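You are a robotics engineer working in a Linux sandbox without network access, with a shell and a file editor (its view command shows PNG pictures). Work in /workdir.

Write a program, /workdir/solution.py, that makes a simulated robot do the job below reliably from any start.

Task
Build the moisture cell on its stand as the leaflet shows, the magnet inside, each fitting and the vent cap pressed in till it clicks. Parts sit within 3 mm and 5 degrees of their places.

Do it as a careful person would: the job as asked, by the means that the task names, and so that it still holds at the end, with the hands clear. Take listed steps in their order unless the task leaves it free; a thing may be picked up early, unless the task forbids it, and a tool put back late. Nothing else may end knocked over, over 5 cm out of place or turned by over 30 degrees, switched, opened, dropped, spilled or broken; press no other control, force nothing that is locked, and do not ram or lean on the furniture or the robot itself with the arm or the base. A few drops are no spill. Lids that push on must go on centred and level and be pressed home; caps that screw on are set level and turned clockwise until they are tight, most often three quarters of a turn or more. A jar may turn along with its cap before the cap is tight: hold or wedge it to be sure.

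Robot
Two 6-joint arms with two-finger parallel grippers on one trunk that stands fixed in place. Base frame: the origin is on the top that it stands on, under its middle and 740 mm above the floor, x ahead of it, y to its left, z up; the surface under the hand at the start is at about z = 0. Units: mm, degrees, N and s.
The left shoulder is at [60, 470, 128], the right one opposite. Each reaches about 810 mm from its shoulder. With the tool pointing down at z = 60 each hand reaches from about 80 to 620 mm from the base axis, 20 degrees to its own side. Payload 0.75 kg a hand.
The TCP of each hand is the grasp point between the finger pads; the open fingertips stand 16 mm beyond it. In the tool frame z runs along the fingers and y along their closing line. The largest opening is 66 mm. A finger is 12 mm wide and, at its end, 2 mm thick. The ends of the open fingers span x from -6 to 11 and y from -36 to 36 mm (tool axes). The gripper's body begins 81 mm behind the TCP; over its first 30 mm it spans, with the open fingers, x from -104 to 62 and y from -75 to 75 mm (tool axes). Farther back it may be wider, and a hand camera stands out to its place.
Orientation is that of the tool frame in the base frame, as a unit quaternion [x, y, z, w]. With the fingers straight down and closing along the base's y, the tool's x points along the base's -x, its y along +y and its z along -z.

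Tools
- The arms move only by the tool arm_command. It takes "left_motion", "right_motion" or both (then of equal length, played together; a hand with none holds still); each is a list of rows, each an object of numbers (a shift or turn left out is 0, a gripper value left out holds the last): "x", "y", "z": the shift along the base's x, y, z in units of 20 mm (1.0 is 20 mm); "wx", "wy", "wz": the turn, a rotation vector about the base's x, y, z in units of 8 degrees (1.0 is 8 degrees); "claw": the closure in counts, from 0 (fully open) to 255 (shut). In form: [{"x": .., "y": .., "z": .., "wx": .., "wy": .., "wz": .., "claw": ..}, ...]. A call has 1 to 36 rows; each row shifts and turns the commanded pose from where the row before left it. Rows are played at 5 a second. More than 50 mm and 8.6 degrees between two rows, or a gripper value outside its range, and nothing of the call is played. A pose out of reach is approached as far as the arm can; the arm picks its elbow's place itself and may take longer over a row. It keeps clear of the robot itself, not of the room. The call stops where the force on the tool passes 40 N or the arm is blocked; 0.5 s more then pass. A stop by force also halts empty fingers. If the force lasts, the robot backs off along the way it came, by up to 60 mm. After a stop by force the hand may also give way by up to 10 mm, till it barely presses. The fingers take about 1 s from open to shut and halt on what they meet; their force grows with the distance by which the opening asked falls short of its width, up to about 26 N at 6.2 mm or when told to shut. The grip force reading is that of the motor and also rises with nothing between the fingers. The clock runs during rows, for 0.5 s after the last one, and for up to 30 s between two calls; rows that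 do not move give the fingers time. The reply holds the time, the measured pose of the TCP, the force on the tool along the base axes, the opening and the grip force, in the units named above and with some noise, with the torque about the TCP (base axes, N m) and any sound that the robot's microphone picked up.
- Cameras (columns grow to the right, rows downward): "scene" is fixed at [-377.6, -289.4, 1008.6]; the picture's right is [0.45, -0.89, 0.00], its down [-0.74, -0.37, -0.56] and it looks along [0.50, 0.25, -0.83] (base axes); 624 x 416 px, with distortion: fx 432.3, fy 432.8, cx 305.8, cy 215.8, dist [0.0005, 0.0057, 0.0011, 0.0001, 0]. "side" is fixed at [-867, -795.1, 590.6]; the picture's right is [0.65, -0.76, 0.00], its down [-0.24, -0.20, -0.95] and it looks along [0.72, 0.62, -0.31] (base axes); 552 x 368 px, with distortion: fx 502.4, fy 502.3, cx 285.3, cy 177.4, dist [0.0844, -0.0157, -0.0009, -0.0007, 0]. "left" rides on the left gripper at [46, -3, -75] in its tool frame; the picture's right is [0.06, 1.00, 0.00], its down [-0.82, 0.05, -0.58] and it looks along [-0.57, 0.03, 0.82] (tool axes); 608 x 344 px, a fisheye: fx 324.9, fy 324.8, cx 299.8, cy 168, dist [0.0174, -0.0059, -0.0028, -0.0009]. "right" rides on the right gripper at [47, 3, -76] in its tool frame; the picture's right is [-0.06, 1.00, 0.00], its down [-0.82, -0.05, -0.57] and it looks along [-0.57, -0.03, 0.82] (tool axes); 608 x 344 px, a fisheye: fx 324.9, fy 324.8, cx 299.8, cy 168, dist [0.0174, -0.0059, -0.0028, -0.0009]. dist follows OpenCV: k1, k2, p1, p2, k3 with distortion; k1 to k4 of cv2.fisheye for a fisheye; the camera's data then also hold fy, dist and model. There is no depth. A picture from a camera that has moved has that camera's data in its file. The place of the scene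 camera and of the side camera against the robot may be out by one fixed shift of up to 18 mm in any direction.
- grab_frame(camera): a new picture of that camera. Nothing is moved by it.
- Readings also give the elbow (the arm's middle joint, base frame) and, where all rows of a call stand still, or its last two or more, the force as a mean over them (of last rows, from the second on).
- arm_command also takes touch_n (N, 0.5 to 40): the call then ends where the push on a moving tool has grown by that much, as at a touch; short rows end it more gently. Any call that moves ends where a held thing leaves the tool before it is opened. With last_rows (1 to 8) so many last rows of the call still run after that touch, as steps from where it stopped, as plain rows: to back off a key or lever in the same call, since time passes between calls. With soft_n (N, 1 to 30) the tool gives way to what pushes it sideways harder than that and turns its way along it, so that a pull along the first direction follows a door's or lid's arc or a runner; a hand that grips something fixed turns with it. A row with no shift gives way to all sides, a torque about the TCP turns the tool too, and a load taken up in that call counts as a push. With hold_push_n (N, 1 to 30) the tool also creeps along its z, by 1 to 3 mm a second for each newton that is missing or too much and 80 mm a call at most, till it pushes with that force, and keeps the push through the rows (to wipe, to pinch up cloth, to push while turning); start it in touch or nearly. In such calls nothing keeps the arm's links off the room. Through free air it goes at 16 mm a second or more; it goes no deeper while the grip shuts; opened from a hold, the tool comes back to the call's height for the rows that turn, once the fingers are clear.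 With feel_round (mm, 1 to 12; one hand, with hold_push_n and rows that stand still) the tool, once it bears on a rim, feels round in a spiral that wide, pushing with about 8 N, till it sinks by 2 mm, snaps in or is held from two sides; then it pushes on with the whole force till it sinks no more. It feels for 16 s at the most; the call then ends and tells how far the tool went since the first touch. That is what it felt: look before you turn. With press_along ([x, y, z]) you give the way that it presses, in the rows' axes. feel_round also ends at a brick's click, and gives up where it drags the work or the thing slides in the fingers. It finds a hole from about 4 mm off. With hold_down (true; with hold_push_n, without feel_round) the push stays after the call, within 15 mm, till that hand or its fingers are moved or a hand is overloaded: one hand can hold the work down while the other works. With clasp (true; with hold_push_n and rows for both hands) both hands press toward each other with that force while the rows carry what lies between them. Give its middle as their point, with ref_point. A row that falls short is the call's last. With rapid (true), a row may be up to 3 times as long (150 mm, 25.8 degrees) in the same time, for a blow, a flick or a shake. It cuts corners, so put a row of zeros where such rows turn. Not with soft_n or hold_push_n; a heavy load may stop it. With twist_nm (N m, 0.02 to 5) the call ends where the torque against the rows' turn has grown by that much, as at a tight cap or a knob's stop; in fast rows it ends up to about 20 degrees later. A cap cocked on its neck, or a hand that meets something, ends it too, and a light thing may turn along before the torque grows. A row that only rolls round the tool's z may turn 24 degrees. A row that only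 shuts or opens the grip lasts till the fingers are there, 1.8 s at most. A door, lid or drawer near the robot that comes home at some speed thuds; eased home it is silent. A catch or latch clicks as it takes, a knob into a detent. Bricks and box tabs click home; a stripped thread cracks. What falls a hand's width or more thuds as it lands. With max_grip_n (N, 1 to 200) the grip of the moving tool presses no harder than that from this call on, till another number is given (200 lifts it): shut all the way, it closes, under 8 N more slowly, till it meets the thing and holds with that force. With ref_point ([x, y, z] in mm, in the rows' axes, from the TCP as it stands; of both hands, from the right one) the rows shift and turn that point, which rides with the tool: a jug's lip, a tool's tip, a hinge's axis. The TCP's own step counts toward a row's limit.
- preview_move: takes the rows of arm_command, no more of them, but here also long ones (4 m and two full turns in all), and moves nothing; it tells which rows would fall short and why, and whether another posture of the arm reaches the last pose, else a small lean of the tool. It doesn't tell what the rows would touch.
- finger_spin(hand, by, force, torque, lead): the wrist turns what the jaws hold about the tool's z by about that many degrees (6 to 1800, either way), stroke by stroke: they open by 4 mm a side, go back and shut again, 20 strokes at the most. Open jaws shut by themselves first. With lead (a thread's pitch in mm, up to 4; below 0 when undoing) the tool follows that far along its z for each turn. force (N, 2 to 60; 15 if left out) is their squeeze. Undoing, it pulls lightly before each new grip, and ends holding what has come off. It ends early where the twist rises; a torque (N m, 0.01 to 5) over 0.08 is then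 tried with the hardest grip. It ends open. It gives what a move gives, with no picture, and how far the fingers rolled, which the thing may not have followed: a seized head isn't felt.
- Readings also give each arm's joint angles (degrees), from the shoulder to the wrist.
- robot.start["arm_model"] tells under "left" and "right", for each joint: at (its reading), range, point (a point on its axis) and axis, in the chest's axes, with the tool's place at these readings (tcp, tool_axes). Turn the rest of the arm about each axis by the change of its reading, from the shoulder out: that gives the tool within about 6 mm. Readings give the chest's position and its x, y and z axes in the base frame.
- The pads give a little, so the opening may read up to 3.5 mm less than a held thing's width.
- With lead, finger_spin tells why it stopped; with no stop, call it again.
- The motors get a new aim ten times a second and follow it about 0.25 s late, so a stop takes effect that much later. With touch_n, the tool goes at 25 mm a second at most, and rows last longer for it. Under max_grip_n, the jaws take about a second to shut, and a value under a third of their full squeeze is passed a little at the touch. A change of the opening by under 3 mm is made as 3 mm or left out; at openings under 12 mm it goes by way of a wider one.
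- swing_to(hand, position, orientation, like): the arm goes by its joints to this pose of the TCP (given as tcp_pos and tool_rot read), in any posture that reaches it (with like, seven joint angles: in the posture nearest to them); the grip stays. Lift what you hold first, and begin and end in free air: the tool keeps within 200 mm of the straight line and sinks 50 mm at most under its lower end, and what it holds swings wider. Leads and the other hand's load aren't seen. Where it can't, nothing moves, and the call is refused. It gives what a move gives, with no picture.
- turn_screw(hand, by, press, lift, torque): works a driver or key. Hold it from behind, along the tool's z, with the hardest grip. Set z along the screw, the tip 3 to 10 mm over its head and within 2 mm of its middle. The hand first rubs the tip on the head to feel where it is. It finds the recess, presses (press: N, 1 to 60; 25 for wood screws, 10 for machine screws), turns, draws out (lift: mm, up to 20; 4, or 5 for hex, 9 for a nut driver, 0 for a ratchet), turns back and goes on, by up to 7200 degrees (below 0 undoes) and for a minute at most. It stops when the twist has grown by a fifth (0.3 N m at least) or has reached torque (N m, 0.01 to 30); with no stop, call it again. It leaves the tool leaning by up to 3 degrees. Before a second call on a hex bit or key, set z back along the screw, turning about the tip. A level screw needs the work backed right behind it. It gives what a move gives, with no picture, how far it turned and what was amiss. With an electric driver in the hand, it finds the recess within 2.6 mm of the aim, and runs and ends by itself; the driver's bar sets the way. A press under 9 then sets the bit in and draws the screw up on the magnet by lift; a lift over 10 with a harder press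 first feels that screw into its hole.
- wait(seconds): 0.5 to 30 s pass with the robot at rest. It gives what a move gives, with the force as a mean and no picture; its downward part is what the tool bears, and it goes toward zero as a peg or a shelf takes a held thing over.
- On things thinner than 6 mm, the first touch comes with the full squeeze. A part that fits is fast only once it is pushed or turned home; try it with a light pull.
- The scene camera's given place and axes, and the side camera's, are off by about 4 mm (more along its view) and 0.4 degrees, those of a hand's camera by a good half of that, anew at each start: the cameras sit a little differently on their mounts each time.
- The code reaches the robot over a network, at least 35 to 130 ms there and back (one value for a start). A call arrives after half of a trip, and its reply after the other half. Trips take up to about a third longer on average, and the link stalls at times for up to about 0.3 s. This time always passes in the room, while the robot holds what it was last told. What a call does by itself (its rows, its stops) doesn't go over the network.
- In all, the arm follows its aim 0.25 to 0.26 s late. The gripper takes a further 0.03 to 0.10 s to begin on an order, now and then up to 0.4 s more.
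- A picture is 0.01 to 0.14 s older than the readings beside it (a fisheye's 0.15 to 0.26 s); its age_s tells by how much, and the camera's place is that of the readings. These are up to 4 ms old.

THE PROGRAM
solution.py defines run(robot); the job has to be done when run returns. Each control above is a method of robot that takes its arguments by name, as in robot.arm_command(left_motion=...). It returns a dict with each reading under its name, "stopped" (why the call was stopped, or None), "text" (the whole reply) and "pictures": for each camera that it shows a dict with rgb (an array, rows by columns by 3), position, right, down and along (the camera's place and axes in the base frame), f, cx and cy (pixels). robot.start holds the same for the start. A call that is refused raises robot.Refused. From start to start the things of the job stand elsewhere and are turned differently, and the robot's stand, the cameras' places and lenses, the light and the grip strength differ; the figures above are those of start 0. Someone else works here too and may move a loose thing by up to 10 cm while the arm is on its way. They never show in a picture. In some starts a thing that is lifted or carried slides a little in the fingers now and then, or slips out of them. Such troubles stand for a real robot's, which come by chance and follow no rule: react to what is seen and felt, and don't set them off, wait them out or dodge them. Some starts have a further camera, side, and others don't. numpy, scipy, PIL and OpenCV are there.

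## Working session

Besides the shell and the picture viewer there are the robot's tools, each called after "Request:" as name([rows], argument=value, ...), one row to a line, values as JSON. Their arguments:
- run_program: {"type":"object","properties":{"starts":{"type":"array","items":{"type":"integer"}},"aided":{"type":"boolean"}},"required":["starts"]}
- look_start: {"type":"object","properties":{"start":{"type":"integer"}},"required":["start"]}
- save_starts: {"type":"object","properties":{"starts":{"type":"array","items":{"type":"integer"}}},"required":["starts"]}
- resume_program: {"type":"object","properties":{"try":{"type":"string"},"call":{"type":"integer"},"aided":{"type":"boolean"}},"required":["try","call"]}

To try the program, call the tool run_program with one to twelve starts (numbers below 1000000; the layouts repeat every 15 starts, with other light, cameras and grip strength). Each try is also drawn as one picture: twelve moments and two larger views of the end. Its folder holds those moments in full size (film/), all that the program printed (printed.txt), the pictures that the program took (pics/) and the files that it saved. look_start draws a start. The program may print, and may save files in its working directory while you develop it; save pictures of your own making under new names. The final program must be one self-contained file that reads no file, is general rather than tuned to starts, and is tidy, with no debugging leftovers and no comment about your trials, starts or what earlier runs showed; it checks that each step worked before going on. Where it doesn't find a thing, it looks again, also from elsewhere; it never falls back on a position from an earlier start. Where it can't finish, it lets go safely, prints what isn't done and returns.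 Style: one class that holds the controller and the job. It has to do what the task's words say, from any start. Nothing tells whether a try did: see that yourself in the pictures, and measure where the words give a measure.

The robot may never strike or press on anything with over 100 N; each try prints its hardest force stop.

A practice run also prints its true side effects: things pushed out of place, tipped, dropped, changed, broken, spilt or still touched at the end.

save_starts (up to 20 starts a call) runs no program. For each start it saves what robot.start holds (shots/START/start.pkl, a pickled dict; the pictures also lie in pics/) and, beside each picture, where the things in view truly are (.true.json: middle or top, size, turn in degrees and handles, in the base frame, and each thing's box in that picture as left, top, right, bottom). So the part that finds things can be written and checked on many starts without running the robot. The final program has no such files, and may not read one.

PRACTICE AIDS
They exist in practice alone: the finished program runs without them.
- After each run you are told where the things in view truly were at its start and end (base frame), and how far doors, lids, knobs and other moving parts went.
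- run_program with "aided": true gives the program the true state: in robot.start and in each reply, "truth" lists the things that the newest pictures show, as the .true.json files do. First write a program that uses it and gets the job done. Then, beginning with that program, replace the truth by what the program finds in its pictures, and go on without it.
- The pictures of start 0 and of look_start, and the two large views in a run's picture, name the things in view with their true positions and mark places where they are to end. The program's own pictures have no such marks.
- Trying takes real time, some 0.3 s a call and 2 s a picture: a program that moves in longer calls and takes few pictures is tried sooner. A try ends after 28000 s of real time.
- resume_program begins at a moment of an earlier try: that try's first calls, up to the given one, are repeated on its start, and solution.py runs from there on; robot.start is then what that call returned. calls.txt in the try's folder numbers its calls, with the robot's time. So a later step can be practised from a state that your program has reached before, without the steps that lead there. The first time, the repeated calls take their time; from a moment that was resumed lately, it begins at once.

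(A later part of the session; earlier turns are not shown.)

View /workdir/runs/037_start112/film.png

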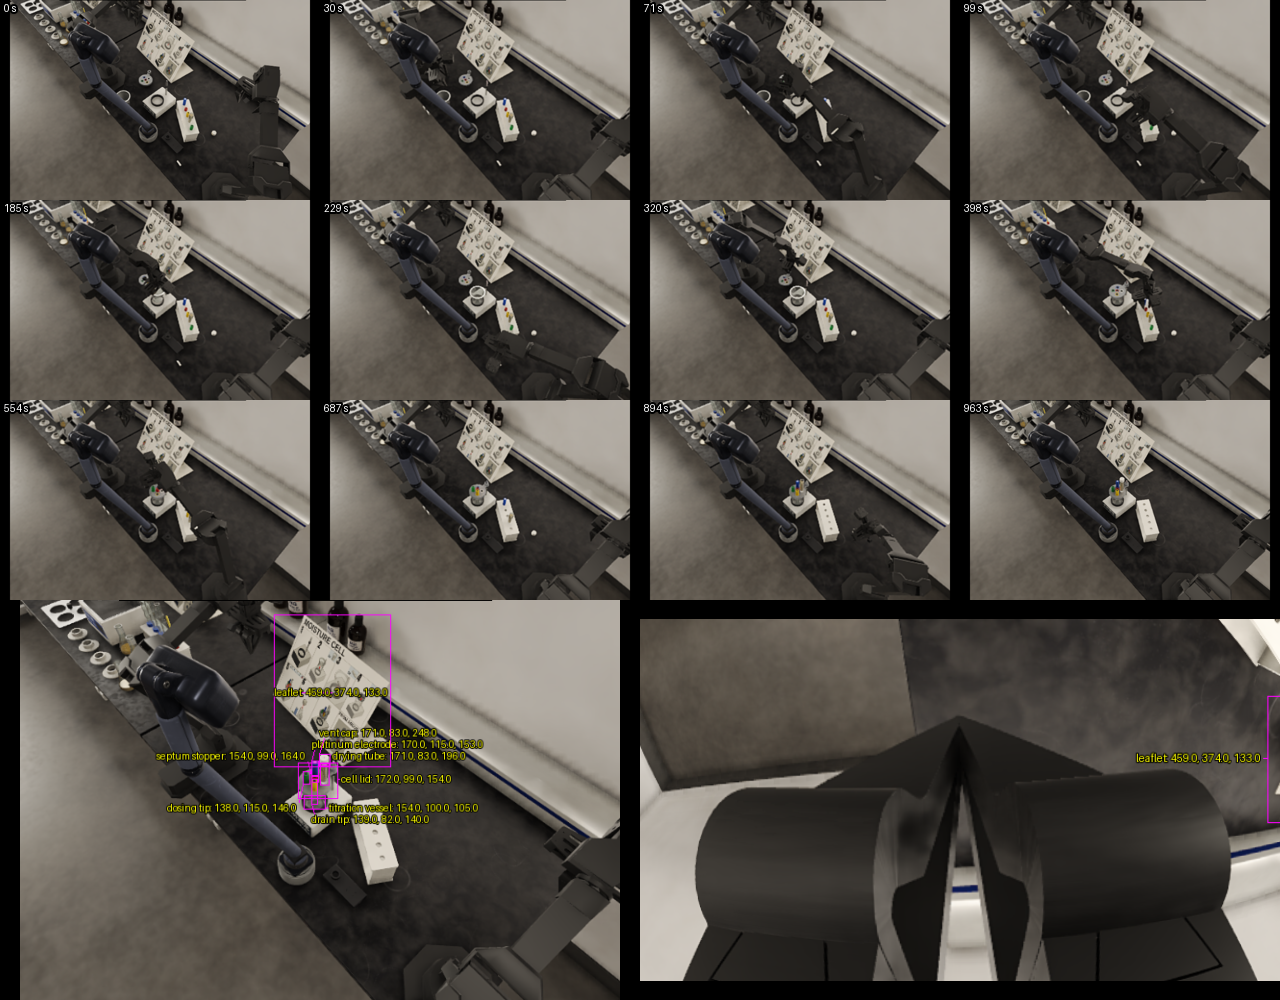

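View /workdir/runs/037_start113/film.png

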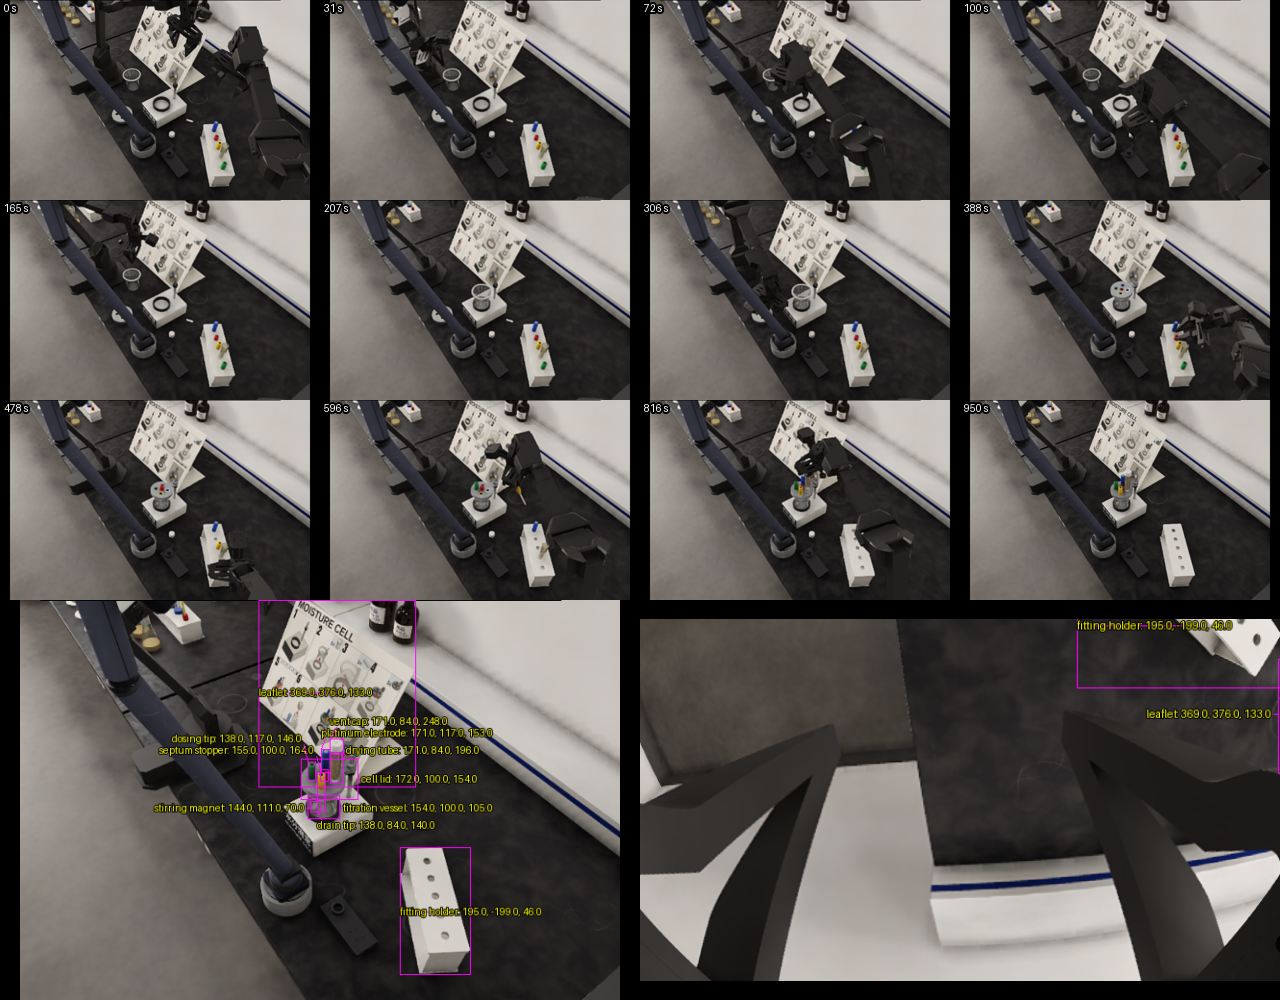

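View /workdir/runs/037_start114/film.png

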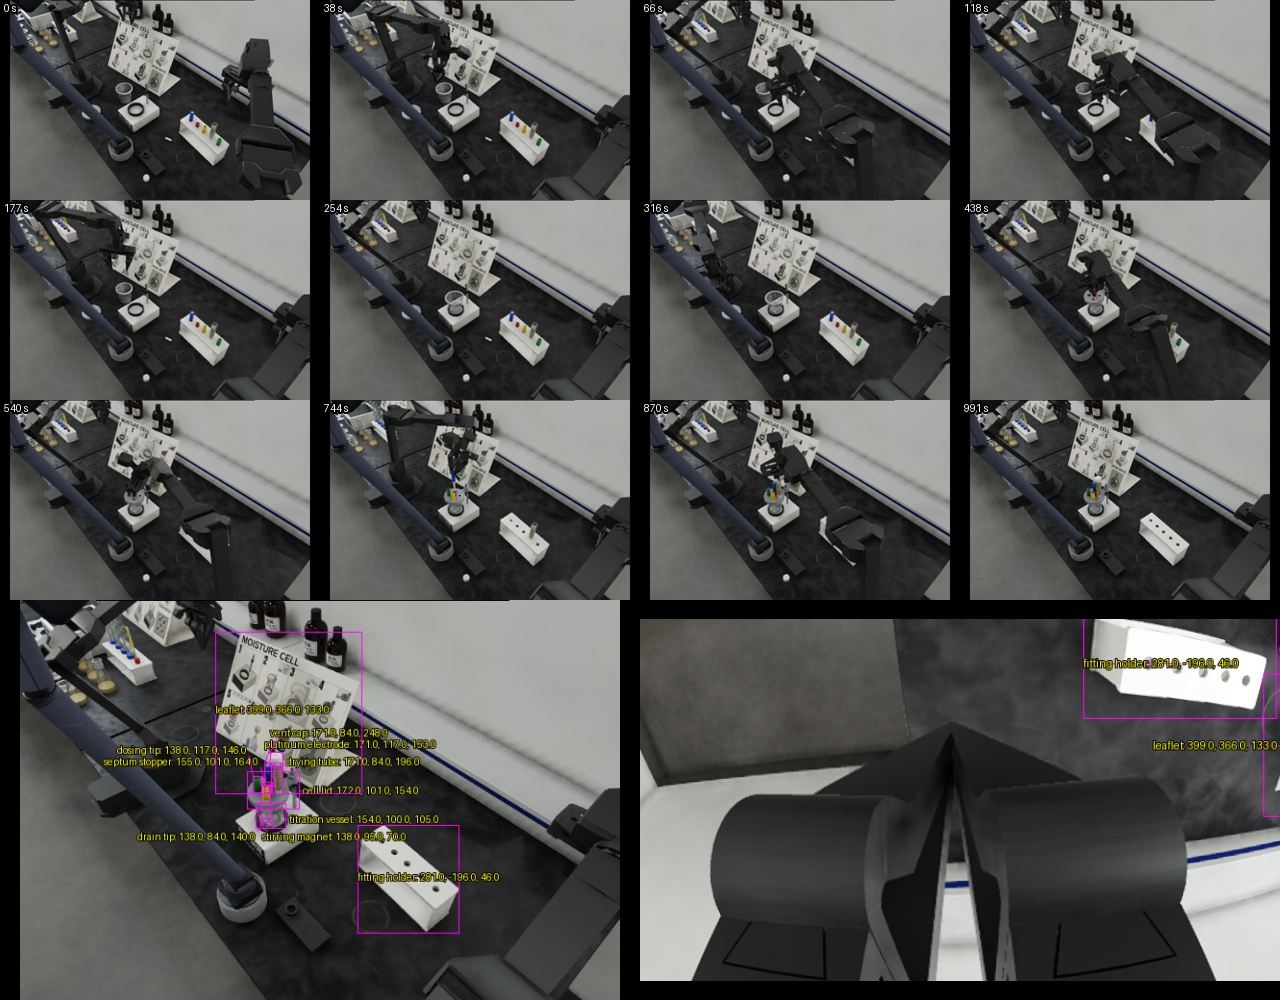

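```bash
cd /workdir && for d in runs/036_start1* runs/037_start1*; do echo "== $d: $(cat $d/printed.txt | tr '\n' '|')  calls: $(wc -l < $d/calls.txt)"; done; ls runs/037_start112; head -5 runs/037_start112/calls.txt | cut -c1-300; grep -ciE "thud|click|slid|left the|crack" runs/03[67]_start1*/calls.txt
```

```text
== runs/036_start100: The cell is built.|  calls: 573
== runs/036_start101: The cell is built.|  calls: 550
== runs/036_start102: The cell is built.|  calls: 539
== runs/036_start103: The cell is built.|  calls: 544
== runs/036_start104: The cell is built.|  calls: 589
== runs/036_start105: The cell is built.|  calls: 555
== runs/036_start106: The cell is built.|  calls: 568
== runs/036_start107: The cell is built.|  calls: 548
== runs/036_start108: The cell is built.|  calls: 535
== runs/036_start109: The cell is built.|  calls: 535
== runs/036_start110: The cell is built.|  calls: 549
== runs/036_start111: The cell is built.|  calls: 553
== runs/037_start112: The cell is built.|  calls: 538
== runs/037_start113: The cell is built.|  calls: 539
== runs/037_start114: The cell is built.|  calls: 555
calls.txt
film
film.png
pics
printed.txt
solution.py
1 4.8 s arm_command
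2 4.8 s grab_frame
3 8.1 s arm_command
4 9.9 s arm_command
5 10.0 s grab_frame
runs/036_start100/calls.txt:0
runs/036_start101/calls.txt:0
runs/036_start102/calls.txt:0
runs/036_start103/calls.txt:0
runs/036_start104/calls.txt:0
runs/036_start105/calls.txt:0
runs/036_start106/calls.txt:0
runs/036_start107/calls.txt:0
runs/036_start108/calls.txt:0
runs/036_start109/calls.txt:0
runs/036_start110/calls.txt:0
runs/036_start111/calls.txt:0
runs/037_start112/calls.txt:0
runs/037_start113/calls.txt:0
runs/037_start114/calls.txt:0
```

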